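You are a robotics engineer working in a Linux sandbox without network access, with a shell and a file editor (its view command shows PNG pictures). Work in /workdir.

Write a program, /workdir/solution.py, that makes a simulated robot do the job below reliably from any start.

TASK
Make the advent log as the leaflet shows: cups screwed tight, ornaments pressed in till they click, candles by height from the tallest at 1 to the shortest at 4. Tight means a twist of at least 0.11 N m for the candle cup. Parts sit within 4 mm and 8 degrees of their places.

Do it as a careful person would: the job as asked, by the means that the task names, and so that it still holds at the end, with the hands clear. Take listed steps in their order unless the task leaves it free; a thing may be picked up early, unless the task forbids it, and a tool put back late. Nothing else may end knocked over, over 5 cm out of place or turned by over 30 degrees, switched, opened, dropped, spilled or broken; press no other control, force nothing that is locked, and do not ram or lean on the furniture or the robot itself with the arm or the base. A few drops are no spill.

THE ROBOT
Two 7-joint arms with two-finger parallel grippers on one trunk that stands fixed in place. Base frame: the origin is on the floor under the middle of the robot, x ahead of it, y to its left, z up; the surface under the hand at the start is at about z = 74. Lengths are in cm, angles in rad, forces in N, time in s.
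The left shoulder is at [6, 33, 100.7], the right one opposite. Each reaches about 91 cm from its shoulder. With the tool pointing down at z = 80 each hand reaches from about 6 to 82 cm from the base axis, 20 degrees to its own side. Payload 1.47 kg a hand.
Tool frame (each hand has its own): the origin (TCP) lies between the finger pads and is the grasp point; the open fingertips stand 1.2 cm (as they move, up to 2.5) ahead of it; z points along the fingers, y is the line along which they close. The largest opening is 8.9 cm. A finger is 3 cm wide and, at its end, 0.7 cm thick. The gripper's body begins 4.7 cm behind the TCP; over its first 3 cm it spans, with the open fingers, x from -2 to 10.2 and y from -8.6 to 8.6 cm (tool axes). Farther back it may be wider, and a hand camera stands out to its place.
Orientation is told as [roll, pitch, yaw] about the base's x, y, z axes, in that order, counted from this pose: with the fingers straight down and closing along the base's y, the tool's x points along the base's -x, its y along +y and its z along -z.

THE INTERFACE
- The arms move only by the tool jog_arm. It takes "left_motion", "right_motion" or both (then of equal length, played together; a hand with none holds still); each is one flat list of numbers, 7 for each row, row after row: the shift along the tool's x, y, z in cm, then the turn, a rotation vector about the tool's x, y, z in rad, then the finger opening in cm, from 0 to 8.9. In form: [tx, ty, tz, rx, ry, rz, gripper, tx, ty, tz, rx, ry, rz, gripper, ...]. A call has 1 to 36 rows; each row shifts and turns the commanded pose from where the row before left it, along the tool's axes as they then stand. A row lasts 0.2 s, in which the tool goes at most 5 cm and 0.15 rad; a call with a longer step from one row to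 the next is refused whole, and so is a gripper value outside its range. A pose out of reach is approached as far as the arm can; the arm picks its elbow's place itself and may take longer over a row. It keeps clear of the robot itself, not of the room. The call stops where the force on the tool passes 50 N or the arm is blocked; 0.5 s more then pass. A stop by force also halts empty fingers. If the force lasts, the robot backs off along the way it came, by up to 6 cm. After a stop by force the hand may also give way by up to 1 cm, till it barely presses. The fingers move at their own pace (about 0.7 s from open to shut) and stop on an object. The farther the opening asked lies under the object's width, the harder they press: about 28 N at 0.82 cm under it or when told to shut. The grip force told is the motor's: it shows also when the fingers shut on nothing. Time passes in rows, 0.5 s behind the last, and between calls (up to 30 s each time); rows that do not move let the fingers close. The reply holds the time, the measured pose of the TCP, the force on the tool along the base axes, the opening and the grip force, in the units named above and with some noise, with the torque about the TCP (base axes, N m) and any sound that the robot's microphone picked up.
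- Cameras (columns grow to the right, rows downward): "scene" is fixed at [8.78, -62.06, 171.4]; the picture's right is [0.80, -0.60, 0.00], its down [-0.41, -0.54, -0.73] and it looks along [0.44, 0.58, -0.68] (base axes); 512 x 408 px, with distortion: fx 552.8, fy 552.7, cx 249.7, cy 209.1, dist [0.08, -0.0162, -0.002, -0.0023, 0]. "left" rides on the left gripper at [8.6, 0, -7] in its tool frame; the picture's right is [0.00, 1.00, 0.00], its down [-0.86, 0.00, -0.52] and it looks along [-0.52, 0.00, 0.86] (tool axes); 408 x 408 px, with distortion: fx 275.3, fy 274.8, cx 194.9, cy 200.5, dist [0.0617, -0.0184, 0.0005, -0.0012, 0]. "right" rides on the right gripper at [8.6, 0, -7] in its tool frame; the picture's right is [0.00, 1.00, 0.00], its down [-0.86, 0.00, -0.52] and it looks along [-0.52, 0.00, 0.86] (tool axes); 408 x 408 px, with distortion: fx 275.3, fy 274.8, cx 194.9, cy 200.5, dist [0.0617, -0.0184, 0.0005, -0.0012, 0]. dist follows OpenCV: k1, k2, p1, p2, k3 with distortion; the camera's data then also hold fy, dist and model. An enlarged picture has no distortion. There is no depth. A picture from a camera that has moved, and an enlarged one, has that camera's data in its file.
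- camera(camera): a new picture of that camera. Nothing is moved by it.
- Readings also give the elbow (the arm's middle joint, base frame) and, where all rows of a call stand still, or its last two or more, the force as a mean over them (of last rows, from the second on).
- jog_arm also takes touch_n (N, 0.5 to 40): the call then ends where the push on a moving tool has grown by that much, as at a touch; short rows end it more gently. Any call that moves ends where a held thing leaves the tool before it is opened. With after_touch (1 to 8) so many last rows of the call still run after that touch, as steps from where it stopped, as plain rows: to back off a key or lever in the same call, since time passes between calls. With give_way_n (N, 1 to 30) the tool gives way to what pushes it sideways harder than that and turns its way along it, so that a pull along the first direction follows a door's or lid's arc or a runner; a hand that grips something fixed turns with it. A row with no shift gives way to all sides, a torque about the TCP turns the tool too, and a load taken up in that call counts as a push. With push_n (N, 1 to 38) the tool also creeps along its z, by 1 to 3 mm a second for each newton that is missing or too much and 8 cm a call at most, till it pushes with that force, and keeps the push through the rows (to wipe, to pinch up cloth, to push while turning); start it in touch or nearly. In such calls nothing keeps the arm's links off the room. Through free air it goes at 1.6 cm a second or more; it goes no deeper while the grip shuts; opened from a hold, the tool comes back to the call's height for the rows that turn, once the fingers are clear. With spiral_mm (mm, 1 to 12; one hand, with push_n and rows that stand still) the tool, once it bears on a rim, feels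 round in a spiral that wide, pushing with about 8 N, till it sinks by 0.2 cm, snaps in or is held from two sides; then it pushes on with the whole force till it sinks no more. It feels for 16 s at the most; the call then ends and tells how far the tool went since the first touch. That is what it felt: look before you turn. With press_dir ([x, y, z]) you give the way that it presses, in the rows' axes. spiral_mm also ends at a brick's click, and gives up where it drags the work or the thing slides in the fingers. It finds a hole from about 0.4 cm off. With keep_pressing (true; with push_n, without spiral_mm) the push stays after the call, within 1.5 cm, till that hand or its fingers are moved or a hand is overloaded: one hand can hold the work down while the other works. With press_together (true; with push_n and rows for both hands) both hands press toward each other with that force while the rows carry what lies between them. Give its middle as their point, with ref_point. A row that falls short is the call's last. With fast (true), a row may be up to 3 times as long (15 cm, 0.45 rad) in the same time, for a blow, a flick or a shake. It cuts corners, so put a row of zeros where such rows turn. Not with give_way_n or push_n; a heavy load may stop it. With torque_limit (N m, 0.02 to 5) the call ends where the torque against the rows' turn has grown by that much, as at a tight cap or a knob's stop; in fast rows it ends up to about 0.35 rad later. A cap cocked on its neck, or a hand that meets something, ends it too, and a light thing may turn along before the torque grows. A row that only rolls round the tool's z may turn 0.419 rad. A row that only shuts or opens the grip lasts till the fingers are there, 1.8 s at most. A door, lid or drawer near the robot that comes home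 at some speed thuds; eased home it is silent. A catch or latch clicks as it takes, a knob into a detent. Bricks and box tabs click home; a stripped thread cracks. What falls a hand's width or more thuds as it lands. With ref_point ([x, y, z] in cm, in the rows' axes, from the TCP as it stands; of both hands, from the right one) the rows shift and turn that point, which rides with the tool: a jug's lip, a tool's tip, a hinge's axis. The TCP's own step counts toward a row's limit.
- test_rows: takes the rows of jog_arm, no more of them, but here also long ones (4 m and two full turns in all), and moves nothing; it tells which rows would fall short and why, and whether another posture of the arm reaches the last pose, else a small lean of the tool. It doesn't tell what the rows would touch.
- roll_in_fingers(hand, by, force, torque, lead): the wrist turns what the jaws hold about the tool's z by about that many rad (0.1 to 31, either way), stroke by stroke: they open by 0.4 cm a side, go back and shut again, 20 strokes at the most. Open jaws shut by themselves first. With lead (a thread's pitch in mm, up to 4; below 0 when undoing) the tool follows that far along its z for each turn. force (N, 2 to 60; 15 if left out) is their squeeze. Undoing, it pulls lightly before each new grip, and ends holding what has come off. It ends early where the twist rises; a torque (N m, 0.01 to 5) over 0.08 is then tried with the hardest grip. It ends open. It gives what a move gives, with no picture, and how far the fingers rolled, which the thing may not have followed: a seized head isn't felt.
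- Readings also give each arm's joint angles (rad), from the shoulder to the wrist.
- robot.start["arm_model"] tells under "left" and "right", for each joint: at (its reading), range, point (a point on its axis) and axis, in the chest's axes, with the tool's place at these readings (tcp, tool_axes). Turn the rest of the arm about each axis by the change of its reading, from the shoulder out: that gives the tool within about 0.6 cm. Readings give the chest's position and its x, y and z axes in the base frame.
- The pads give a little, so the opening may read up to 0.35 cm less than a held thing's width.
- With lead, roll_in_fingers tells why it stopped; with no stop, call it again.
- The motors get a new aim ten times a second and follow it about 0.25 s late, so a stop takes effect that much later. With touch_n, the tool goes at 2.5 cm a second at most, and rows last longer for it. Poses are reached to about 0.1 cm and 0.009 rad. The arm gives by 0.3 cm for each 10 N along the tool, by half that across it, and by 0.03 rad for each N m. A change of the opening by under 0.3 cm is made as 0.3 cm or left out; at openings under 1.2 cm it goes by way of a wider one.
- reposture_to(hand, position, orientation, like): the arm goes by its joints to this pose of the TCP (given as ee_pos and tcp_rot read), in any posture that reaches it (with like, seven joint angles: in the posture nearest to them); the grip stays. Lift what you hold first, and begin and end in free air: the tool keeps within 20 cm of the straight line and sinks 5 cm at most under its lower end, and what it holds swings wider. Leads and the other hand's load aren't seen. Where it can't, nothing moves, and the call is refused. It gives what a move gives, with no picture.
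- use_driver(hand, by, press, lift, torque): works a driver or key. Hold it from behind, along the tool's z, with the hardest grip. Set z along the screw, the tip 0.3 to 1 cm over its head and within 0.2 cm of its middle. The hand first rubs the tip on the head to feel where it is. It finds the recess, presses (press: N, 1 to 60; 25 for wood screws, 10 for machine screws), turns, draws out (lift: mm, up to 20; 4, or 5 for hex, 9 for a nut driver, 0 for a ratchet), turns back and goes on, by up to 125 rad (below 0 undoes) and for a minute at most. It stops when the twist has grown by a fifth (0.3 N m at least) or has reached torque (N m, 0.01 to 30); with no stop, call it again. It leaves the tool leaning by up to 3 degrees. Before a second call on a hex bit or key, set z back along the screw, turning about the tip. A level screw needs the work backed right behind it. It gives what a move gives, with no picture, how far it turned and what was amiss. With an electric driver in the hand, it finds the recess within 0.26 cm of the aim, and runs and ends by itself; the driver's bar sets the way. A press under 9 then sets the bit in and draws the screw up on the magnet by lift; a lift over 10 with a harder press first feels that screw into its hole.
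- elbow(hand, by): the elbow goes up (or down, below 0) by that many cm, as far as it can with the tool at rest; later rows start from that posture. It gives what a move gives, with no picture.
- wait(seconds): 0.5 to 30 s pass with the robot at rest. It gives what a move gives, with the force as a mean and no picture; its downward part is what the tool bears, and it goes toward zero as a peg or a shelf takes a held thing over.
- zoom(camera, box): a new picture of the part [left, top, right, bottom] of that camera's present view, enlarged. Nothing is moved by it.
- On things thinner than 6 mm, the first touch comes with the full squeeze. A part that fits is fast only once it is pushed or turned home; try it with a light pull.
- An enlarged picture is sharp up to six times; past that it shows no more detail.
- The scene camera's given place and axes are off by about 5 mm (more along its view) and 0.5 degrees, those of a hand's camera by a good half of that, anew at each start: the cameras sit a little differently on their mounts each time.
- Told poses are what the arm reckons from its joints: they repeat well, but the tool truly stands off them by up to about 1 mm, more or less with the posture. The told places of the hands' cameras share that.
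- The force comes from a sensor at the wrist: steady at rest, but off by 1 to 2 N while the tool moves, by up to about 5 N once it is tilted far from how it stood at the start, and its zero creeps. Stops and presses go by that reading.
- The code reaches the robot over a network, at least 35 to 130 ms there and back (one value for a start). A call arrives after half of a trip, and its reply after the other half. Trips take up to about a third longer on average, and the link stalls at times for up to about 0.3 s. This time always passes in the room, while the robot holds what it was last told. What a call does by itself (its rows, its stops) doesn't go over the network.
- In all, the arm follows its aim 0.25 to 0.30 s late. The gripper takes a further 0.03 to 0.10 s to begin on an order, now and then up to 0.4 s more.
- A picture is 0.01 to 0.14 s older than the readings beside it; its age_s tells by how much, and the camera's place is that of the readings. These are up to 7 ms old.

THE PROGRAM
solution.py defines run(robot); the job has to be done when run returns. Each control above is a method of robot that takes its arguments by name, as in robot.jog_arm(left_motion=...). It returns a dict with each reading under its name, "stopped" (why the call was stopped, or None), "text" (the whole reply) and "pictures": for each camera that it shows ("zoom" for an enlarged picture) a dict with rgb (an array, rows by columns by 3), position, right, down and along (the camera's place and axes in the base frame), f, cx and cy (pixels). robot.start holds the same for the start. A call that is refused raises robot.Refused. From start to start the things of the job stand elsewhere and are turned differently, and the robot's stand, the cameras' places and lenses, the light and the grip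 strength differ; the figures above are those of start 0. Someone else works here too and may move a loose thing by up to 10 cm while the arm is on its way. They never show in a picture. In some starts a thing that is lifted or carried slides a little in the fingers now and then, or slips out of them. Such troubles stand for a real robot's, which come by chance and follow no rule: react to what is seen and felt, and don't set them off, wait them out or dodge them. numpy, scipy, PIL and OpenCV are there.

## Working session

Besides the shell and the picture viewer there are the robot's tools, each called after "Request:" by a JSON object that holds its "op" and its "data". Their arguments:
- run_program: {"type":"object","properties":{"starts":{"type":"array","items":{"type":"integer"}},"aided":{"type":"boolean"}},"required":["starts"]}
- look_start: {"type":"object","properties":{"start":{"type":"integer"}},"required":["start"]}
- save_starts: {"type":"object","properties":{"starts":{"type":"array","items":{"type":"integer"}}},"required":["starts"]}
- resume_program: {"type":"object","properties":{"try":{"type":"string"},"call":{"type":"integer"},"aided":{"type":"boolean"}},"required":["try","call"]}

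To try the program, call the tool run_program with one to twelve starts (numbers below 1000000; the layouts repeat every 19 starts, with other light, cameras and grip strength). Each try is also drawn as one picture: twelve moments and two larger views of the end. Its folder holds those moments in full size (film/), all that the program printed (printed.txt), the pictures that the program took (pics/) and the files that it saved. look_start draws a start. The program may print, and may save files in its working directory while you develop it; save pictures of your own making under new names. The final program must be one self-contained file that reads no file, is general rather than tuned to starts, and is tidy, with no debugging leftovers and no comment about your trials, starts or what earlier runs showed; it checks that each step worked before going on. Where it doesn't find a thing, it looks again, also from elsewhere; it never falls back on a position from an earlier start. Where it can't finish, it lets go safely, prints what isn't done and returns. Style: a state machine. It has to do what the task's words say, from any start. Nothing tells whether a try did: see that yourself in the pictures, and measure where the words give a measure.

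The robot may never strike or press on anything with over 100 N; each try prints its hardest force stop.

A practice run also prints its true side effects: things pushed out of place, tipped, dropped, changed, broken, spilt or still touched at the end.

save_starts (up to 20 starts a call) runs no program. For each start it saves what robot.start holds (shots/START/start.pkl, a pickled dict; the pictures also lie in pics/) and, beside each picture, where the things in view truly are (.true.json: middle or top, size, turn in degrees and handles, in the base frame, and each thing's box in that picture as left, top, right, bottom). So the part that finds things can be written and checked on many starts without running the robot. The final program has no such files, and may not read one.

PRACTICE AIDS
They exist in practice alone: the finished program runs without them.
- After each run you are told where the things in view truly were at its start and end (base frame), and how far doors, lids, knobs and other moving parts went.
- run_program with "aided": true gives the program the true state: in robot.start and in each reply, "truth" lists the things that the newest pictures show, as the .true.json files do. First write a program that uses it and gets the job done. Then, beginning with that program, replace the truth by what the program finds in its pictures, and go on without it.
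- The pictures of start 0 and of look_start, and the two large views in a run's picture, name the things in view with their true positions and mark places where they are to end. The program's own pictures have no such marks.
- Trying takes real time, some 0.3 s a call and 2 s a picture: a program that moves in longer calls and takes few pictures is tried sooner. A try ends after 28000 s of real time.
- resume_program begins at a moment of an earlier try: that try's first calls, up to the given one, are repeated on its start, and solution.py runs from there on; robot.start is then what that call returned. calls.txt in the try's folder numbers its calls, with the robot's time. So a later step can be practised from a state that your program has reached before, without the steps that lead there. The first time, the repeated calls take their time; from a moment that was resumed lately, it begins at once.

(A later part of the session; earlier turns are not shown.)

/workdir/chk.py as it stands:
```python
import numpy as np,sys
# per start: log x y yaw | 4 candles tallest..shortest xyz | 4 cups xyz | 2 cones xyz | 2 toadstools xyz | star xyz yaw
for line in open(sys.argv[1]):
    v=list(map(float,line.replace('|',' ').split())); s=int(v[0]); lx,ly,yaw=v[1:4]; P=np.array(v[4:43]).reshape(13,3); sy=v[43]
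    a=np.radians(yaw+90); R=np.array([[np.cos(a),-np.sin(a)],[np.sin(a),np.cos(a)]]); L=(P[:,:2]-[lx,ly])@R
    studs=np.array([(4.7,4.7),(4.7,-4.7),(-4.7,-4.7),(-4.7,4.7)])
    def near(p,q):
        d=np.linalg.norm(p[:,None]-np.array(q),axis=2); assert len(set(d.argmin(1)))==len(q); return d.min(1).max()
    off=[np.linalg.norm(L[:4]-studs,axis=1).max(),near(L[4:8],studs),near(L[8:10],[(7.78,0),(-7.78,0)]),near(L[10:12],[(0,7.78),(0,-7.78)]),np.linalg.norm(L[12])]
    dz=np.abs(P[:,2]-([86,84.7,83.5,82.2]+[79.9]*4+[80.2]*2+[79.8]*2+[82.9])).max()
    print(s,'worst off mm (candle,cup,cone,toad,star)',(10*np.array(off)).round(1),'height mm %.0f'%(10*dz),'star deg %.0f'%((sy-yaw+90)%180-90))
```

Request:
{"op": "run_program", "data": {"starts": [312,313,314,315,316,317,318,319,320,321,322,323]}}

```text
start 312: the program ran to its end; ended at 1169 s after 756 calls; force stops 0; side effects: none; picture: runs/025_start312/film.png
truly, at the start (base frame, cm): log slice middle [59.4, 2.6, 76.6], turned -94.0 degrees; tallest candle middle [74.8, 26.6, 80.6], turned 77.0 degrees; tall candle middle [73.4, 20.7, 79.4], turned 77.0 degrees; short candle middle [76.2, 32.4, 78.1], turned 77.0 degrees; shortest candle middle [68.5, 28.1, 76.9], turned 77.0 degrees; candle cup middle [63.2, 30.9, 77.0], turned 152.0 degrees; candle cup middle [63.9, 20.5, 77.0], turned 106.0 degrees; candle cup middle [79.4, -19.5, 75.4], turned 62.0 degrees; candle cup middle [67.9, -22.1, 77.0], turned -58.0 degrees; frosted cone middle [59.3, -15.0, 77.2], turned -90.0 degrees; frosted cone middle [65.8, -27.0, 77.2], turned -90.0 degrees; wooden toadstool middle [65.8, -15.0, 76.8], turned -90.0 degrees; wooden toadstool middle [50.6, -18.0, 76.1], turned 166.0 degrees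; star pick middle [72.3, -21.0, 79.9], turned -90.0 degrees; candle board middle [68.5, 28.1, 74.8], turned -103.0 degrees
truly, at the end (base frame, cm): log slice middle [59.5, 2.6, 76.6], turned -94.0 degrees; tallest candle middle [64.5, 7.0, 86.0], turned 54.0 degrees; tall candle middle [63.9, -2.4, 84.7], turned 58.0 degrees; short candle middle [54.5, -1.8, 83.5], turned 51.0 degrees; shortest candle middle [55.1, 7.6, 82.2], turned 60.0 degrees; candle cup middle [63.9, -2.4, 79.9], turned 134.0 degrees; candle cup middle [55.1, 7.6, 79.9], turned 109.0 degrees; candle cup middle [64.5, 7.0, 79.9], turned 58.0 degrees; candle cup middle [54.5, -1.8, 79.9], turned -40.0 degrees; frosted cone middle [51.7, 3.1, 80.2], turned -65.0 degrees; frosted cone middle [67.3, 2.1, 80.2], turned -62.0 degrees; wooden toadstool middle [59.0, -5.2, 79.8], turned -82.0 degrees; wooden toadstool middle [60.0, 10.4, 79.8], turned 26.0 degrees; star pick middle [59.5, 2.6, 82.9], turned -92.0 degrees; pick board middle [65.8, -21.0, 74.8], turned -90.0 degrees; candle board middle [68.5, 28.0, 74.8], turned -103.0 degrees
The advent log is made.

start 313: the program ran to its end; ended at 1200 s after 816 calls; force stops 0; side effects: none; picture: runs/025_start313/film.png
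truly, at the start (base frame, cm): log slice middle [65.3, 5.0, 76.6], turned -88.0 degrees; tallest candle middle [72.6, 27.6, 80.6], turned 88.0 degrees; tall candle middle [72.4, 21.6, 79.4], turned 88.0 degrees; short candle middle [72.8, 33.6, 78.1], turned 88.0 degrees; shortest candle middle [66.1, 27.8, 76.9], turned 88.0 degrees; candle cup middle [64.5, 34.5, 77.0], turned -47.0 degrees; candle cup middle [53.1, 26.2, 75.4], turned 60.0 degrees; candle cup middle [72.9, -14.5, 77.0], turned 85.0 degrees; candle cup middle [74.0, -28.9, 77.0], turned -80.0 degrees; frosted cone middle [67.2, -8.3, 75.6], turned 11.0 degrees; frosted cone middle [82.5, -22.8, 75.5], turned -9.0 degrees; wooden toadstool middle [54.4, -11.9, 75.7], turned 163.0 degrees; wooden toadstool middle [58.9, -25.3, 76.8], turned -95.0 degrees; star pick middle [72.4, -20.4, 79.9], turned -95.0 degrees; two-hook tree half middle [70.3, -74.9, 85.0], turned -90.0 degrees; tree board middle [74.3, -75.5, 74.8], turned -90.0 degrees
truly, at the end (base frame, cm): log slice middle [65.1, 5.0, 76.6], turned -88.0 degrees; tallest candle middle [69.6, 9.8, 86.0], turned 77.0 degrees; tall candle middle [69.9, 0.4, 84.7], turned 76.0 degrees; short candle middle [60.5, 0.2, 83.5], turned 53.0 degrees; shortest candle middle [60.2, 9.6, 82.2], turned 63.0 degrees; candle cup middle [60.2, 9.6, 79.9], turned -66.0 degrees; candle cup middle [69.9, 0.4, 79.9], turned -91.0 degrees; candle cup middle [69.6, 9.8, 79.9], turned 132.0 degrees; candle cup middle [60.5, 0.2, 79.9], turned -46.0 degrees; frosted cone middle [57.3, 4.8, 80.2], turned -76.0 degrees; frosted cone middle [72.9, 5.2, 80.2], turned -120.0 degrees; wooden toadstool middle [65.3, -2.8, 79.8], turned -80.0 degrees; wooden toadstool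 middle [64.8, 12.8, 79.8], turned -11.0 degrees; star pick middle [65.1, 5.0, 82.9], turned -88.0 degrees; candle board middle [66.1, 27.9, 74.8], turned -92.0 degrees; pick board middle [65.7, -20.1, 74.8], turned -94.0 degrees
The advent log is made.

start 314: the program ran to its end; ended at 1227 s after 809 calls; force stops 0; side effects: none; picture: runs/025_start314/film.png
truly, at the start (base frame, cm): log slice middle [63.5, 4.7, 76.6], turned -179.0 degrees; tallest candle middle [74.8, 26.8, 80.6], turned 87.0 degrees; tall candle middle [74.5, 20.8, 79.4], turned 87.0 degrees; short candle middle [75.1, 32.8, 78.1], turned 87.0 degrees; shortest candle middle [68.3, 27.1, 76.9], turned 87.0 degrees; candle cup middle [66.6, 36.1, 77.0], turned 45.0 degrees; candle cup middle [61.5, 24.5, 77.0], turned -104.0 degrees; candle cup middle [78.2, -21.5, 75.4], turned -78.0 degrees; candle cup middle [72.4, -30.3, 77.0], turned -78.0 degrees; frosted cone middle [58.6, -10.2, 75.5], turned 9.0 degrees; frosted cone middle [65.3, -28.5, 77.2], turned -83.0 degrees; wooden toadstool middle [63.9, -16.6, 76.8], turned -83.0 degrees; wooden toadstool middle [58.9, -29.3, 76.8], turned -83.0 degrees; star pick middle [68.1, -7.2, 75.7], turned 176.0 degrees; pick board middle [64.6, -22.6, 74.8], turned -83.0 degrees; candle board middle [68.3, 27.1, 74.8], turned -93.0 degrees
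truly, at the end (base frame, cm): log slice middle [63.5, 4.7, 76.6], turned -179.0 degrees; tallest candle middle [68.3, 0.1, 86.0], turned 57.0 degrees; tall candle middle [58.9, -0.1, 84.7], turned 62.0 degrees; short candle middle [58.7, 9.3, 83.5], turned 70.0 degrees; shortest candle middle [68.0, 9.5, 82.2], turned 68.0 degrees; candle cup middle [58.6, 9.3, 79.9], turned 25.0 degrees; candle cup middle [58.9, -0.1, 79.9], turned -115.0 degrees; candle cup middle [68.0, 9.5, 79.9], turned -27.0 degrees; candle cup middle [68.3, 0.1, 79.9], turned -49.0 degrees; frosted cone middle [63.3, 12.5, 80.2], turned 152.0 degrees; frosted cone middle [63.6, -3.1, 80.2], turned -62.0 degrees; wooden toadstool middle [55.7, 4.5, 79.8], turned -61.0 degrees; wooden toadstool middle [71.2, 4.9, 79.8], turned -20.0 degrees; star pick middle [63.5, 4.7, 82.9], turned -178.0 degrees; pick board middle [64.6, -22.6, 74.8], turned -83.0 degrees; candle board middle [68.3, 27.1, 74.8], turned -93.0 degrees
choose: the star is not where it was
The advent log is made.

start 315: the program ran to its end; ended at 1089 s after 735 calls; force stops 0; side effects: none; picture: runs/025_start315/film.png
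truly, at the start (base frame, cm): log slice middle [59.4, 5.1, 76.6], turned -90.0 degrees; tallest candle middle [65.0, 29.0, 80.6], turned 97.0 degrees; tall candle middle [65.7, 23.0, 79.4], turned 97.0 degrees; short candle middle [64.4, 34.9, 78.1], turned 97.0 degrees; shortest candle middle [58.6, 28.2, 76.9], turned 97.0 degrees; candle cup middle [55.4, 33.5, 77.0], turned 115.0 degrees; candle cup middle [54.8, 25.8, 77.0], turned 105.0 degrees; candle cup middle [66.1, -16.8, 77.0], turned 91.0 degrees; candle cup middle [74.3, -27.8, 75.4], turned -77.0 degrees; frosted cone middle [53.1, -16.9, 77.2], turned -89.0 degrees; frosted cone middle [59.7, -28.8, 77.2], turned -89.0 degrees; wooden toadstool middle [59.6, -16.8, 76.8], turned -89.0 degrees; wooden toadstool middle [53.2, -28.9, 76.8], turned -89.0 degrees; star pick middle [67.0, -8.6, 74.7], turned -80.0 degrees; pick board middle [59.7, -22.8, 74.8], turned -89.0 degrees; candle board middle [58.6, 28.2, 74.8], turned -83.0 degrees
truly, at the end (base frame, cm): log slice middle [59.4, 5.1, 76.6], turned -90.0 degrees; tallest candle middle [64.1, 9.7, 86.0], turned 74.0 degrees; tall candle middle [64.1, 0.3, 84.7], turned 83.0 degrees; short candle middle [54.7, 0.4, 83.5], turned 67.0 degrees; shortest candle middle [54.7, 9.8, 82.2], turned 78.0 degrees; candle cup middle [54.7, 9.8, 79.9], turned 89.0 degrees; candle cup middle [54.7, 0.4, 79.9], turned 92.0 degrees; candle cup middle [64.1, 0.3, 79.9], turned 113.0 degrees; candle cup middle [64.1, 9.7, 79.9], turned 73.0 degrees; frosted cone middle [51.6, 5.1, 80.2], turned -60.0 degrees; frosted cone middle [67.2, 5.0, 80.2], turned -107.0 degrees; wooden toadstool middle [59.3, -2.7, 79.8], turned -76.0 degrees; wooden toadstool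 middle [59.5, 12.9, 79.8], turned -32.0 degrees; star pick middle [59.4, 5.1, 82.9], turned -91.0 degrees; candle board middle [58.6, 28.2, 74.8], turned -83.0 degrees; pick board middle [59.7, -22.8, 74.8], turned -90.0 degrees
The advent log is made.

start 316: the program ran to its end; ended at 1219 s after 830 calls; force stops 0; side effects: none; picture: runs/025_start316/film.png
truly, at the start (base frame, cm): log slice middle [63.0, -1.6, 76.6], turned -88.0 degrees; tallest candle middle [66.4, 22.0, 80.6], turned 89.0 degrees; tall candle middle [66.3, 16.0, 79.4], turned 89.0 degrees; short candle middle [71.2, 31.1, 77.7], turned 159.0 degrees; shortest candle middle [59.9, 22.1, 76.9], turned 89.0 degrees; candle cup middle [55.0, 24.8, 77.0], turned -54.0 degrees; candle cup middle [51.2, 14.1, 77.0], turned 44.0 degrees; candle cup middle [70.5, -17.2, 77.0], turned 8.0 degrees; candle cup middle [72.1, -35.6, 75.4], turned -9.0 degrees; frosted cone middle [54.3, -20.0, 77.2], turned -90.0 degrees; frosted cone middle [64.7, -38.4, 75.4], turned -82.0 degrees; wooden toadstool middle [60.8, -20.0, 76.8], turned -90.0 degrees; wooden toadstool middle [54.3, -32.0, 76.8], turned -90.0 degrees; star pick middle [66.5, -15.5, 75.7], turned 55.0 degrees; candle board middle [59.9, 22.1, 74.8], turned -91.0 degrees; pick board middle [60.8, -26.0, 74.8], turned -90.0 degrees
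truly, at the end (base frame, cm): log slice middle [62.9, -1.7, 76.6], turned -87.0 degrees; tallest candle middle [67.4, 3.2, 86.0], turned 67.0 degrees; tall candle middle [67.8, -6.2, 84.7], turned 78.0 degrees; short candle middle [58.4, -6.6, 83.5], turned 120.0 degrees; shortest candle middle [58.0, 2.8, 82.2], turned 65.0 degrees; candle cup middle [58.0, 2.8, 79.9], turned -70.0 degrees; candle cup middle [58.4, -6.6, 79.9], turned 41.0 degrees; candle cup middle [67.4, 3.2, 79.9], turned 102.0 degrees; candle cup middle [67.8, -6.2, 79.9], turned 31.0 degrees; frosted cone middle [70.7, -1.4, 80.2], turned -21.0 degrees; frosted cone middle [55.1, -2.1, 80.2], turned 64.0 degrees; wooden toadstool middle [63.2, -9.5, 79.8], turned -77.0 degrees; wooden toadstool middle [62.5, 6.1, 79.8], turned -57.0 degrees; star pick middle [62.9, -1.7, 82.9], turned 93.0 degrees; pick board middle [60.8, -26.0, 74.8], turned -90.0 degrees; candle board middle [59.9, 22.1, 74.8], turned -91.0 degrees
The advent log is made.

start 317: the program ran to its end; ended at 1268 s after 910 calls; force stops 1, the hardest at 50 N; side effects: none; picture: runs/025_start317/film.png
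truly, at the start (base frame, cm): log slice middle [64.8, 3.8, 76.6], turned -93.0 degrees; tallest candle middle [72.3, 27.0, 80.6], turned 90.0 degrees; tall candle middle [72.3, 21.0, 79.4], turned 90.0 degrees; short candle middle [76.4, 36.9, 77.7], turned 147.0 degrees; shortest candle middle [65.8, 27.0, 76.9], turned 90.0 degrees; candle cup middle [63.0, 39.9, 75.4], turned 2.0 degrees; candle cup middle [53.9, 19.0, 75.9], turned 113.0 degrees; candle cup middle [67.9, -22.4, 77.0], turned 122.0 degrees; candle cup middle [72.8, -27.4, 77.0], turned 94.0 degrees; frosted cone middle [66.3, -27.9, 77.2], turned -86.0 degrees; wooden toadstool middle [50.4, -24.2, 75.8], turned -167.0 degrees; wooden toadstool middle [59.9, -28.4, 76.8], turned -86.0 degrees; star pick middle [83.1, -25.6, 74.7], turned -61.0 degrees; two-hook tree half middle [70.3, -75.0, 85.0], turned -90.0 degrees; candle board middle [65.8, 27.0, 74.8], turned -90.0 degrees; tree board middle [74.3, -75.5, 74.8], turned -90.0 degrees
truly, at the end (base frame, cm): log slice middle [64.8, 3.7, 76.6], turned -92.0 degrees; tallest candle middle [69.7, 8.3, 86.0], turned 79.0 degrees; tall candle middle [69.4, -1.2, 84.7], turned 70.0 degrees; short candle middle [59.9, -0.8, 83.5], turned 108.0 degrees; shortest candle middle [60.3, 8.6, 82.2], turned 77.0 degrees; candle cup middle [69.7, 8.3, 79.9], turned 4.0 degrees; candle cup middle [60.3, 8.6, 79.9], turned 178.0 degrees; candle cup middle [69.4, -1.1, 79.9], turned 155.0 degrees; candle cup middle [60.0, -0.8, 79.9], turned 106.0 degrees; frosted cone middle [57.0, 4.0, 80.2], turned -62.0 degrees; frosted cone middle [72.6, 3.5, 80.2], turned -106.0 degrees; wooden toadstool middle [64.6, -4.1, 79.8], turned 137.0 degrees; wooden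 toadstool middle [65.1, 11.5, 79.8], turned -10.0 degrees; star pick middle [64.8, 3.7, 82.9], turned -92.0 degrees; candle board middle [65.8, 27.0, 74.8], turned -90.0 degrees; pick board middle [65.9, -21.9, 74.8], turned -86.0 degrees
align: the right camera does not point at the work
The advent log is made.

start 318: the program ran to its end; ended at 1231 s after 796 calls; force stops 1, the hardest at 50 N; side effects: none; picture: runs/025_start318/film.png
truly, at the start (base frame, cm): log slice middle [61.6, 8.6, 76.6], turned -89.0 degrees; tallest candle middle [66.3, 31.9, 80.6], turned 92.0 degrees; tall candle middle [66.5, 25.9, 79.4], turned 92.0 degrees; short candle middle [66.0, 37.9, 78.1], turned 92.0 degrees; shortest candle middle [59.8, 31.7, 76.9], turned 92.0 degrees; candle cup middle [53.2, 34.6, 77.0], turned 161.0 degrees; candle cup middle [46.0, 27.3, 75.4], turned 90.0 degrees; candle cup middle [70.3, -7.0, 77.0], turned 86.0 degrees; candle cup middle [75.1, -21.0, 75.4], turned 93.0 degrees; frosted cone middle [48.8, -8.0, 75.4], turned -140.0 degrees; frosted cone middle [60.9, -21.0, 77.2], turned -89.0 degrees; wooden toadstool middle [60.7, -9.0, 76.8], turned -89.0 degrees; wooden toadstool middle [49.8, -25.6, 75.7], turned -144.0 degrees; star pick middle [67.3, -14.9, 79.9], turned -89.0 degrees; candle board middle [59.8, 31.7, 74.8], turned -88.0 degrees; pick board middle [60.8, -15.0, 74.8], turned -89.0 degrees
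truly, at the end (base frame, cm): log slice middle [61.6, 8.5, 76.6], turned -89.0 degrees; tallest candle middle [66.2, 13.3, 86.0], turned 73.0 degrees; tall candle middle [66.4, 3.9, 84.7], turned 69.0 degrees; short candle middle [57.0, 3.8, 83.5], turned 58.0 degrees; shortest candle middle [56.8, 13.2, 82.2], turned 73.0 degrees; candle cup middle [66.2, 13.3, 79.9], turned 149.0 degrees; candle cup middle [66.4, 3.9, 79.9], turned -23.0 degrees; candle cup middle [57.0, 3.8, 79.9], turned 112.0 degrees; candle cup middle [56.8, 13.1, 79.9], turned 122.0 degrees; frosted cone middle [69.4, 8.7, 80.2], turned 106.0 degrees; frosted cone middle [53.8, 8.4, 80.2], turned -63.0 degrees; wooden toadstool middle [61.5, 16.3, 79.8], turned -71.0 degrees; wooden toadstool middle [61.7, 0.7, 79.8], turned -104.0 degrees; star pick middle [61.6, 8.5, 82.9], turned -86.0 degrees; candle board middle [59.8, 31.7, 74.8], turned -88.0 degrees; pick board middle [60.8, -14.9, 74.8], turned -90.0 degrees
The advent log is made.

start 319: the program ran to its end; ended at 1266 s after 834 calls; force stops 0; side effects: none; picture: runs/025_start319/film.png
truly, at the start (base frame, cm): log slice middle [61.2, -1.2, 76.6], turned -98.0 degrees; tallest candle middle [67.3, 22.0, 80.6], turned 90.0 degrees; tall candle middle [67.3, 16.0, 79.4], turned 90.0 degrees; short candle middle [72.3, 32.3, 77.7], turned -72.0 degrees; shortest candle middle [60.8, 22.0, 76.9], turned 90.0 degrees; candle cup middle [57.7, 30.9, 77.0], turned -120.0 degrees; candle cup middle [51.7, 18.2, 77.0], turned 110.0 degrees; candle cup middle [69.7, -18.8, 77.0], turned 166.0 degrees; candle cup middle [74.2, -32.2, 75.4], turned -90.0 degrees; frosted cone middle [53.8, -19.9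, 77.2], turned -89.0 degrees; frosted cone middle [61.9, -37.0, 75.4], turned -13.0 degrees; wooden toadstool middle [60.3, -19.8, 76.8], turned -89.0 degrees; wooden toadstool middle [53.9, -31.9, 76.8], turned -89.0 degrees; star pick middle [73.4, -21.2, 74.7], turned -16.0 degrees; pick board middle [60.4, -25.8, 74.8], turned -89.0 degrees; candle board middle [60.8, 22.0, 74.8], turned -90.0 degrees
truly, at the end (base frame, cm): log slice middle [61.1, -1.5, 76.6], turned -98.0 degrees; tallest candle middle [66.4, 2.6, 86.0], turned 80.0 degrees; tall candle middle [65.1, -6.8, 84.7], turned 65.0 degrees; short candle middle [55.8, -5.5, 83.5], turned -113.0 degrees; shortest candle middle [57.1, 3.8, 82.2], turned 77.0 degrees; candle cup middle [66.4, 2.5, 79.9], turned -151.0 degrees; candle cup middle [55.8, -5.5, 79.9], turned 100.0 degrees; candle cup middle [65.1, -6.8, 79.9], turned -171.0 degrees; candle cup middle [57.1, 3.8, 79.9], turned -99.0 degrees; frosted cone middle [68.8, -2.5, 80.2], turned -72.0 degrees; frosted cone middle [53.4, -0.4, 80.2], turned 112.0 degrees; wooden toadstool middle [62.2, 6.2, 79.8], turned -67.0 degrees; wooden toadstool middle [60.1, -9.2, 79.8], turned -71.0 degrees; star pick middle [61.1, -1.5, 82.9], turned -98.0 degrees; pick board middle [60.3, -25.8, 74.8], turned -89.0 degrees; candle board middle [60.7, 22.0, 74.8], turned -91.0 degrees
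grasp: the cup was not caught well
The advent log is made.

start 320: the program ran to its end; ended at 1249 s after 842 calls; force stops 1, the hardest at 50 N; side effects: none; picture: runs/025_start320/film.png
truly, at the start (base frame, cm): log slice middle [59.8, -7.0, 76.6], turned -90.0 degrees; tallest candle middle [67.6, 20.3, 80.6], turned 78.0 degrees; tall candle middle [66.3, 14.4, 79.4], turned 78.0 degrees; short candle middle [68.8, 26.1, 78.1], turned 78.0 degrees; shortest candle middle [61.2, 21.6, 76.9], turned 78.0 degrees; candle cup middle [56.9, 24.9, 77.0], turned 39.0 degrees; candle cup middle [53.5, 10.6, 75.4], turned 175.0 degrees; candle cup middle [69.1, -20.1, 75.9], turned 131.0 degrees; candle cup middle [66.9, -34.8, 77.0], turned 89.0 degrees; frosted cone middle [47.5, -29.7, 75.5], turned 147.0 degrees; frosted cone middle [60.8, -37.0, 77.2], turned -90.0 degrees; wooden toadstool middle [60.8, -25.0, 76.8], turned -90.0 degrees; wooden toadstool middle [54.3, -37.0, 76.8], turned -90.0 degrees; star pick middle [51.4, -20.0, 74.7], turned -67.0 degrees; candle board middle [61.2, 21.6, 74.8], turned -102.0 degrees; pick board middle [60.8, -31.0, 74.8], turned -90.0 degrees
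truly, at the end (base frame, cm): log slice middle [59.8, -7.0, 76.6], turned -90.0 degrees; tallest candle middle [64.5, -2.3, 86.0], turned 63.0 degrees; tall candle middle [64.4, -11.7, 84.7], turned 47.0 degrees; short candle middle [55.1, -11.6, 83.5], turned 36.0 degrees; shortest candle middle [55.1, -2.2, 82.2], turned 55.0 degrees; candle cup middle [64.5, -2.3, 79.9], turned 23.0 degrees; candle cup middle [55.1, -2.2, 79.9], turned 11.0 degrees; candle cup middle [55.0, -11.6, 79.9], turned 108.0 degrees; candle cup middle [64.4, -11.7, 79.9], turned 126.0 degrees; frosted cone middle [52.0, -6.9, 80.2], turned 134.0 degrees; frosted cone middle [67.6, -7.0, 80.2], turned -78.0 degrees; wooden toadstool middle [59.7, -14.8, 79.9], turned -78.0 degrees; wooden toadstool middle [59.8, 0.8, 79.8], turned -49.0 degrees; star pick middle [59.8, -7.0, 82.9], turned 89.0 degrees; pick board middle [60.8, -31.0, 74.8], turned -90.0 degrees; candle board middle [61.2, 21.6, 74.8], turned -102.0 degrees
align: the cup sits too badly in the fingers
The advent log is made.

start 321: the program ran to its end; ended at 1655 s after 1132 calls; force stops 0; side effects: none; picture: runs/025_start321/film.png
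truly, at the start (base frame, cm): log slice middle [68.7, 3.2, 76.6], turned -88.0 degrees; tallest candle middle [73.5, 27.7, 80.6], turned 93.0 degrees; tall candle middle [73.8, 21.7, 79.4], turned 93.0 degrees; short candle middle [73.2, 33.7, 78.1], turned 93.0 degrees; shortest candle middle [67.0, 27.4, 76.9], turned 93.0 degrees; candle cup middle [61.6, 34.3, 77.0], turned -61.0 degrees; candle cup middle [61.3, 23.2, 77.0], turned 173.0 degrees; candle cup middle [80.4, -16.4, 75.4], turned -77.0 degrees; candle cup middle [68.0, -22.1, 77.0], turned 100.0 degrees; frosted cone middle [51.0, -13.2, 75.4], turned 176.0 degrees; frosted cone middle [65.8, -27.0, 77.2], turned -90.0 degrees; wooden toadstool middle [51.8, -17.6, 76.3], turned 152.0 degrees; wooden toadstool middle [61.0, -32.4, 75.7], turned -18.0 degrees; star pick middle [72.3, -21.0, 79.9], turned -90.0 degrees; candle board middle [67.0, 27.4, 74.8], turned -87.0 degrees; two-hook tree half middle [70.3, -74.9, 85.0], turned -90.0 degrees
truly, at the end (base frame, cm): log slice middle [68.7, 3.2, 76.6], turned -88.0 degrees; tallest candle middle [73.2, 8.0, 86.0], turned 82.0 degrees; tall candle middle [73.5, -1.3, 84.7], turned 68.0 degrees; short candle middle [64.1, -1.6, 83.5], turned 58.0 degrees; shortest candle middle [63.9, 7.8, 82.2], turned 74.0 degrees; candle cup middle [73.3, 8.1, 79.9], turned -50.0 degrees; candle cup middle [63.9, 7.8, 79.9], turned 167.0 degrees; candle cup middle [73.5, -1.3, 79.9], turned 103.0 degrees; candle cup middle [64.1, -1.6, 79.9], turned 127.0 degrees; frosted cone middle [60.9, 3.0, 80.2], turned 74.0 degrees; frosted cone middle [76.5, 3.4, 80.2], turned -136.0 degrees; wooden toadstool middle [68.5, 11.0, 79.8], turned -14.0 degrees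; wooden toadstool middle [68.9, -4.6, 79.8], turned -149.0 degrees; star pick middle [68.7, 3.2, 82.9], turned -89.0 degrees; candle board middle [67.1, 27.5, 74.8], turned -87.0 degrees; pick board middle [65.8, -21.0, 74.8], turned -90.0 degrees
screw: cup 3 does not get tight
The advent log is made.

start 322: the program ran to its end; ended at 1212 s after 802 calls; force stops 0; side effects: none; picture: runs/025_start322/film.png
truly, at the start (base frame, cm): log slice middle [57.0, 0.3, 76.6], turned -89.0 degrees; tallest candle middle [68.4, 24.5, 80.6], turned 100.0 degrees; tall candle middle [69.5, 18.6, 79.4], turned 100.0 degrees; short candle middle [67.3, 30.5, 78.1], turned 100.0 degrees; shortest candle middle [62.0, 23.4, 76.9], turned 100.0 degrees; candle cup middle [54.2, 29.7, 77.0], turned -138.0 degrees; candle cup middle [56.7, 16.3, 77.0], turned 100.0 degrees; candle cup middle [62.9, -26.5, 77.0], turned 52.0 degrees; candle cup middle [68.6, -39.0, 75.4], turned 5.0 degrees; frosted cone middle [54.3, -20.0, 77.2], turned -90.0 degrees; frosted cone middle [72.4, -10.3, 75.4], turned 122.0 degrees; wooden toadstool middle [60.8, -20.0, 76.8], turned -90.0 degrees; wooden toadstool middle [74.0, -25.0, 76.3], turned 26.0 degrees; star pick middle [67.3, -26.0, 79.9], turned -90.0 degrees; candle board middle [62.0, 23.4, 74.8], turned -80.0 degrees; pick board middle [60.8, -26.0, 74.8], turned -90.0 degrees
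truly, at the end (base frame, cm): log slice middle [56.9, 0.3, 76.6], turned -89.0 degrees; tallest candle middle [61.6, 5.0, 86.0], turned 78.0 degrees; tall candle middle [61.6, -4.4, 84.7], turned 73.0 degrees; short candle middle [52.3, -4.5, 83.5], turned 67.0 degrees; shortest candle middle [52.1, 4.9, 82.2], turned 77.0 degrees; candle cup middle [52.1, 4.9, 79.9], turned -156.0 degrees; candle cup middle [61.6, -4.4, 79.9], turned 97.0 degrees; candle cup middle [61.5, 5.0, 79.9], turned 87.0 degrees; candle cup middle [52.2, -4.5, 79.9], turned 14.0 degrees; frosted cone middle [64.7, 0.3, 80.2], turned -75.0 degrees; frosted cone middle [49.1, 0.2, 80.2], turned 150.0 degrees; wooden toadstool middle [56.8, 8.0, 79.8], turned -62.0 degrees; wooden toadstool middle [57.0, -7.5, 79.8], turned -170.0 degrees; star pick middle [56.9, 0.3, 82.9], turned -90.0 degrees; pick board middle [60.8, -26.0, 74.8], turned -90.0 degrees; candle board middle [62.0, 23.4, 74.8], turned -80.0 degrees
choose: the toadstool is not where it was
The advent log is made.

start 323: the program ran to its end; ended at 1185 s after 792 calls; force stops 0; side effects: none; picture: runs/025_start323/film.png
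truly, at the start (base frame, cm): log slice middle [66.1, 6.5, 76.6], turned -88.0 degrees; tallest candle middle [71.6, 31.5, 80.6], turned 86.0 degrees; tall candle middle [71.2, 25.6, 79.4], turned 86.0 degrees; short candle middle [76.9, 33.9, 77.7], turned -1.0 degrees; shortest candle middle [65.1, 32.0, 76.9], turned 86.0 degrees; candle cup middle [57.9, 41.0, 77.0], turned 76.0 degrees; candle cup middle [58.6, 24.2, 77.0], turned -83.0 degrees; candle cup middle [72.7, -10.5, 77.0], turned 92.0 degrees; candle cup middle [76.2, -24.9, 77.0], turned -107.0 degrees; frosted cone middle [59.7, -11.0, 77.2], turned -88.0 degrees; frosted cone middle [66.6, -22.7, 77.2], turned -88.0 degrees; wooden toadstool middle [66.2, -10.7, 76.8], turned -88.0 degrees; wooden toadstool middle [60.2, -23.0, 76.8], turned -88.0 degrees; star pick middle [72.9, -16.5, 79.9], turned -88.0 degrees; candle board middle [65.1, 32.0, 74.8], turned -94.0 degrees; two-hook tree half middle [70.3, -69.9, 85.0], turned -90.0 degrees
truly, at the end (base frame, cm): log slice middle [65.7, 6.4, 76.6], turned -90.0 degrees; tallest candle middle [70.4, 11.1, 86.0], turned 70.0 degrees; tall candle middle [70.4, 1.7, 84.7], turned 68.0 degrees; short candle middle [61.0, 1.7, 83.5], turned -36.0 degrees; shortest candle middle [61.0, 11.1, 82.2], turned 71.0 degrees; candle cup middle [61.0, 11.1, 79.9], turned 50.0 degrees; candle cup middle [70.4, 11.1, 79.9], turned -86.0 degrees; candle cup middle [61.0, 1.7, 79.9], turned 114.0 degrees; candle cup middle [70.4, 1.7, 79.9], turned -84.0 degrees; frosted cone middle [57.9, 6.4, 80.2], turned -76.0 degrees; frosted cone middle [73.5, 6.5, 80.2], turned -120.0 degrees; wooden toadstool middle [65.8, -1.4, 79.9], turned -75.0 degrees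; wooden toadstool middle [65.7, 14.2, 79.8], turned -24.0 degrees; star pick middle [65.7, 6.4, 82.9], turned -90.0 degrees; candle board middle [65.1, 32.0, 74.8], turned -94.0 degrees
grasp: the fingers did not get to their place
The advent log is made.
```

```bash
cd /workdir && cat > r025.txt <<'E'
312 59.5 2.6 -94 | 64.5 7.0 86.0 63.9 -2.4 84.7 54.5 -1.8 83.5 55.1 7.6 82.2 | 63.9 -2.4 79.9 55.1 7.6 79.9 64.5 7.0 79.9 54.5 -1.8 79.9 | 51.7 3.1 80.2 67.3 2.1 80.2 | 59.0 -5.2 79.8 60.0 10.4 79.8 | 59.5 2.6 82.9 -92
313 65.1 5.0 -88 | 69.6 9.8 86.0 69.9 0.4 84.7 60.5 0.2 83.5 60.2 9.6 82.2 | 60.2 9.6 79.9 69.9 0.4 79.9 69.6 9.8 79.9 60.5 0.2 79.9 | 57.3 4.8 80.2 72.9 5.2 80.2 | 65.3 -2.8 79.8 64.8 12.8 79.8 | 65.1 5.0 82.9 -88
314 63.5 4.7 -179 | 68.3 0.1 86.0 58.9 -0.1 84.7 58.7 9.3 83.5 68.0 9.5 82.2 | 58.6 9.3 79.9 58.9 -0.1 79.9 68.0 9.5 79.9 68.3 0.1 79.9 | 63.3 12.5 80.2 63.6 -3.1 80.2 | 55.7 4.5 79.8 71.2 4.9 79.8 | 63.5 4.7 82.9 -178
315 59.4 5.1 -90 | 64.1 9.7 86.0 64.1 0.3 84.7 54.7 0.4 83.5 54.7 9.8 82.2 | 54.7 9.8 79.9 54.7 0.4 79.9 64.1 0.3 79.9 64.1 9.7 79.9 | 51.6 5.1 80.2 67.2 5.0 80.2 | 59.3 -2.7 79.8 59.5 12.9 79.8 | 59.4 5.1 82.9 -91
316 62.9 -1.7 -87 | 67.4 3.2 86.0 67.8 -6.2 84.7 58.4 -6.6 83.5 58.0 2.8 82.2 | 58.0 2.8 79.9 58.4 -6.6 79.9 67.4 3.2 79.9 67.8 -6.2 79.9 | 70.7 -1.4 80.2 55.1 -2.1 80.2 | 63.2 -9.5 79.8 62.5 6.1 79.8 | 62.9 -1.7 82.9 93
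317 64.8 3.7 -92 | 69.7 8.3 86.0 69.4 -1.2 84.7 59.9 -0.8 83.5 60.3 8.6 82.2 | 69.7 8.3 79.9 60.3 8.6 79.9 69.4 -1.1 79.9 60.0 -0.8 79.9 | 57.0 4.0 80.2 72.6 3.5 80.2 | 64.6 -4.1 79.8 65.1 11.5 79.8 | 64.8 3.7 82.9 -92
318 61.6 8.5 -89 | 66.2 13.3 86.0 66.4 3.9 84.7 57.0 3.8 83.5 56.8 13.2 82.2 | 66.2 13.3 79.9 66.4 3.9 79.9 57.0 3.8 79.9 56.8 13.1 79.9 | 69.4 8.7 80.2 53.8 8.4 80.2 | 61.5 16.3 79.8 61.7 0.7 79.8 | 61.6 8.5 82.9 -86
319 61.1 -1.5 -98 | 66.4 2.6 86.0 65.1 -6.8 84.7 55.8 -5.5 83.5 57.1 3.8 82.2 | 66.4 2.5 79.9 55.8 -5.5 79.9 65.1 -6.8 79.9 57.1 3.8 79.9 | 68.8 -2.5 80.2 53.4 -0.4 80.2 | 62.2 6.2 79.8 60.1 -9.2 79.8 | 61.1 -1.5 82.9 -98
320 59.8 -7.0 -90 | 64.5 -2.3 86.0 64.4 -11.7 84.7 55.1 -11.6 83.5 55.1 -2.2 82.2 | 64.5 -2.3 79.9 55.1 -2.2 79.9 55.0 -11.6 79.9 64.4 -11.7 79.9 | 52.0 -6.9 80.2 67.6 -7.0 80.2 | 59.7 -14.8 79.9 59.8 0.8 79.8 | 59.8 -7.0 82.9 89
321 68.7 3.2 -88 | 73.2 8.0 86.0 73.5 -1.3 84.7 64.1 -1.6 83.5 63.9 7.8 82.2 | 73.3 8.1 79.9 63.9 7.8 79.9 73.5 -1.3 79.9 64.1 -1.6 79.9 | 60.9 3.0 80.2 76.5 3.4 80.2 | 68.5 11.0 79.8 68.9 -4.6 79.8 | 68.7 3.2 82.9 -89
322 56.9 0.3 -89 | 61.6 5.0 86.0 61.6 -4.4 84.7 52.3 -4.5 83.5 52.1 4.9 82.2 | 52.1 4.9 79.9 61.6 -4.4 79.9 61.5 5.0 79.9 52.2 -4.5 79.9 | 64.7 0.3 80.2 49.1 0.2 80.2 | 56.8 8.0 79.8 57.0 -7.5 79.8 | 56.9 0.3 82.9 -90
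323 65.7 6.4 -90 | 70.4 11.1 86.0 70.4 1.7 84.7 61.0 1.7 83.5 61.0 11.1 82.2 | 61.0 11.1 79.9 70.4 11.1 79.9 61.0 1.7 79.9 70.4 1.7 79.9 | 57.9 6.4 80.2 73.5 6.5 80.2 | 65.8 -1.4 79.9 65.7 14.2 79.8 | 65.7 6.4 82.9 -90
E
python3 chk.py r025.txt; cat mont.py; ls runs/025_start320 runs/025_start320/pics | head -30; head -5 runs/025_start320/calls.txt | cut -c1-400
```

```text
312 worst off mm (candle,cup,cone,toad,star) [0.4 0.4 0.6 0.6 0. ] height mm 0 star deg 2
313 worst off mm (candle,cup,cone,toad,star) [0.9 0.9 0.8 0.8 0. ] height mm 0 star deg 0
314 worst off mm (candle,cup,cone,toad,star) [1.2 1.2 0.7 1.  0. ] height mm 0 star deg 1
315 worst off mm (candle,cup,cone,toad,star) [1. 1. 1. 1. 0.] height mm 0 star deg -1
316 worst off mm (candle,cup,cone,toad,star) [0.7 0.7 1.1 1.1 0. ] height mm 0 star deg 0
317 worst off mm (candle,cup,cone,toad,star) [0.8 0.9 0.8 0.8 0. ] height mm 0 star deg 0
318 worst off mm (candle,cup,cone,toad,star) [0.8 0.8 0.7 0.4 0. ] height mm 0 star deg 3
319 worst off mm (candle,cup,cone,toad,star) [1.  0.1 0.8 0.8 0. ] height mm 0 star deg 0
320 worst off mm (candle,cup,cone,toad,star) [1.  1.4 1.  1.  0. ] height mm 1 star deg -1
321 worst off mm (candle,cup,cone,toad,star) [0.9 0.9 0.8 0.8 0. ] height mm 0 star deg -1
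322 worst off mm (candle,cup,cone,toad,star) [1.2 1.2 1.4 0.9 0. ] height mm 0 star deg -1
323 worst off mm (candle,cup,cone,toad,star) [0. 0. 1. 1. 0.] height mm 1 star deg 0
import sys, cv2, numpy as np
def mont(files, out, cols=2, scale=1.0):
    ims=[cv2.imread(f) if isinstance(f,str) else f for f in files]
    if scale!=1: ims=[cv2.resize(i,None,fx=scale,fy=scale,interpolation=cv2.INTER_CUBIC if scale>1 else cv2.INTER_AREA) for i in ims]
    h=max(i.shape[0] for i in ims); w=max(i.shape[1] for i in ims)
    rows=(len(ims)+cols-1)//cols
    M=np.zeros((rows*h,cols*w,3),np.uint8)
    for k,i in enumerate(ims):
        M[k//cols*h:k//cols*h+i.shape[0],k%cols*w:k%cols*w+i.shape[1]]=i
    cv2.imwrite(out,M)
if __name__=='__main__':
    mont(sys.argv[4:],sys.argv[1],int(sys.argv[2]),float(sys.argv[3]))
runs/025_start320:
calls.txt
film
film.png
pics
printed.txt
solution.py

runs/025_start320/pics:
000_left.json
000_left.png
000_right.json
000_right.png
000_scene.json
000_scene.png
005_zoom.json
005_zoom.png
006_zoom.json
006_zoom.png
007_zoom.json
007_zoom.png
008_zoom.json
008_zoom.png
009_zoom.json
009_zoom.png
011_zoom.json
011_zoom.png
012_zoom.json
012_zoom.png
013_zoom.json
1 6.5 s reposture_to
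2 13.2 s reposture_to
3 13.2 s zoom
4 13.3 s zoom
5 13.3 s zoom
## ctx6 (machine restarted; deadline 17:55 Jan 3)
TODO list of ctx5 written. sv.py runs/016_start* = real-survey dataset test (all OK). Run 017 (aided 0,4,10,11,6,18): start 0 completed. lg.sh output is LONG - always grep/head.
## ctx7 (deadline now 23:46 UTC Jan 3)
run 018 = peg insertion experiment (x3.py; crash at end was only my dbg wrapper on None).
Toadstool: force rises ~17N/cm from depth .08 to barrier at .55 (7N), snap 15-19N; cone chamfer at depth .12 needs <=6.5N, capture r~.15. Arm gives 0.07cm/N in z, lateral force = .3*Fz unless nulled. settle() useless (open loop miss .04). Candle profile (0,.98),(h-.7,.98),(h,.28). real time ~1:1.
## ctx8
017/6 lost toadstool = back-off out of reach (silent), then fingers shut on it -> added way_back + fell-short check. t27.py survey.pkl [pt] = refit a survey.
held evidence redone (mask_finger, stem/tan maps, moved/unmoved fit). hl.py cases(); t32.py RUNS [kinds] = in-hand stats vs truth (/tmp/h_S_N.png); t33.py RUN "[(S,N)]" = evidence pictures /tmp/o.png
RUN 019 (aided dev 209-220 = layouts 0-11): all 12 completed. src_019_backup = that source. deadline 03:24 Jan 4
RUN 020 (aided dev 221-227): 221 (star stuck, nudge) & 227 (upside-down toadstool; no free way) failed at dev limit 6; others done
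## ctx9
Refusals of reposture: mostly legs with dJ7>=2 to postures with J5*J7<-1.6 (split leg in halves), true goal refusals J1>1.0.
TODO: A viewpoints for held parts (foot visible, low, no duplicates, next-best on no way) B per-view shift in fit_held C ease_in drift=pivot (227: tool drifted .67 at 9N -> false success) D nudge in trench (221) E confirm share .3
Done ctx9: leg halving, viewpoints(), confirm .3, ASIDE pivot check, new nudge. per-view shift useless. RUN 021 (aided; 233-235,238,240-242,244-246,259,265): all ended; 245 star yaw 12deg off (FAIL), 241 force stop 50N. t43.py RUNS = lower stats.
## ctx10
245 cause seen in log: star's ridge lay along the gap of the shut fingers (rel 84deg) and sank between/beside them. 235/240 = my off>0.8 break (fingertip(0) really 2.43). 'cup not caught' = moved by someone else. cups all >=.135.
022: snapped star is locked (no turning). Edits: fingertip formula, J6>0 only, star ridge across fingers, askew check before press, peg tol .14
## ctx11
RUN 024 = first FINAL unaided build (src_024_backup), starts 300-311
RUN 024 (FINAL, 300-311): all 12 printed made, no side effects, 0 force stops. troubles: 301 carry x1; 303 cup 2 not tight; 304 grasp fingers; 310 nudge x2, carry x2
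```

```bash
cd /workdir && for s in 312 313 314 315 316 317 318 319 320 321 322 323; do echo $s $(grep -ci click runs/025_start$s/calls.txt) $(grep -ci thud runs/025_start$s/calls.txt) $(grep -ci crack runs/025_start$s/calls.txt); done; for s in 317 318 320; do echo == $s; grep -n -i "stop" runs/025_start$s/calls.txt | cut -c1-260 | grep -vi touch | head -12; done
```

```text
312 0 0 0
313 0 0 0
314 0 0 0
315 0 0 0
316 0 0 0
317 0 0 0
318 0 0 0
319 0 0 0
320 0 0 0
321 0 0 0
322 0 0 0
323 0 0 0
== 317
== 318
== 320
```

```bash
cd /workdir && grep -n -i "click\|snap\|heard" solution.py | cut -c1-170; wc -l src/*; python3 - <<'E'
import glob
from mont import mont
fs=[]
for s in range(312,324):
    f=sorted(glob.glob(f'runs/025_start{s}/film/*.png'))
    fs.append(f[-1])
print(f)
E
```

```text
1126:        self.lens, self.clicks = robot.start['pictures'][hand], 0
1135:        sounds = ' '.join(line for line in reply.get('text', '').splitlines() if line.startswith('heard'))
1136:        self.clicks += 'snap' in sounds or 'click' in sounds
2022:        arm, goal, kind, clicks = self.arm, self.transfer.goal, self.transfer.part.kind, self.arm.clicks
2032:                    goal.slot.fast = arm.clicks > clicks
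2107:        """Pushes on the ornament with shut fingers till it clicks, holding them plumb against the arm's give.
2122:        slack, clicks, drift = arm.force, arm.clicks, np.zeros(3)
2126:            if arm.clicks > clicks or push > HARDEST_PUSH or np.linalg.norm(off[:2]) > 0.6 or off[2] > 0.3:
2132:        self.slot.fast = arm.clicks > clicks or self.slot.full_pushes > 1
2135:        require(self.slot.fast, f'the {self.slot.name} did not click')
2227:        arm, clicks = self.arm, self.arm.clicks
2234:            if arm.pose.p[2] - tool.p[2] < 0.06 or load[2] > min(7.5 + 10 * sunk, 12) or arm.clicks > clicks:
2238:        short = 0.0 if arm.clicks > clicks else arm.pose.p[2] - tool.p[2]
   143 src/a_head.py
    87 src/b_parts.py
   105 src/c_view.py
   292 src/d_scene.py
   343 src/e_find.py
   246 src/f_arm.py
   488 src/g_plan.py
   179 src/h_bench.py
   372 src/i_job.py
  2255 total
['runs/025_start323/film/00_0s.png', 'runs/025_start323/film/01_36s.png', 'runs/025_start323/film/02_94s.png', 'runs/025_start323/film/03_141s.png', 'runs/025_start323/film/04_201s.png', 'runs/025_start323/film/05_299s.png', 'runs/025_start323/film/06_372s.png', 'runs/025_start323/film/07_521s.png', 'runs/025_start323/film/08_727s.png', 'runs/025_start323/film/09_899s.png', 'runs/025_start323/film/10_1050s.png', 'runs/025_start323/film/11_1185s.png']
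```

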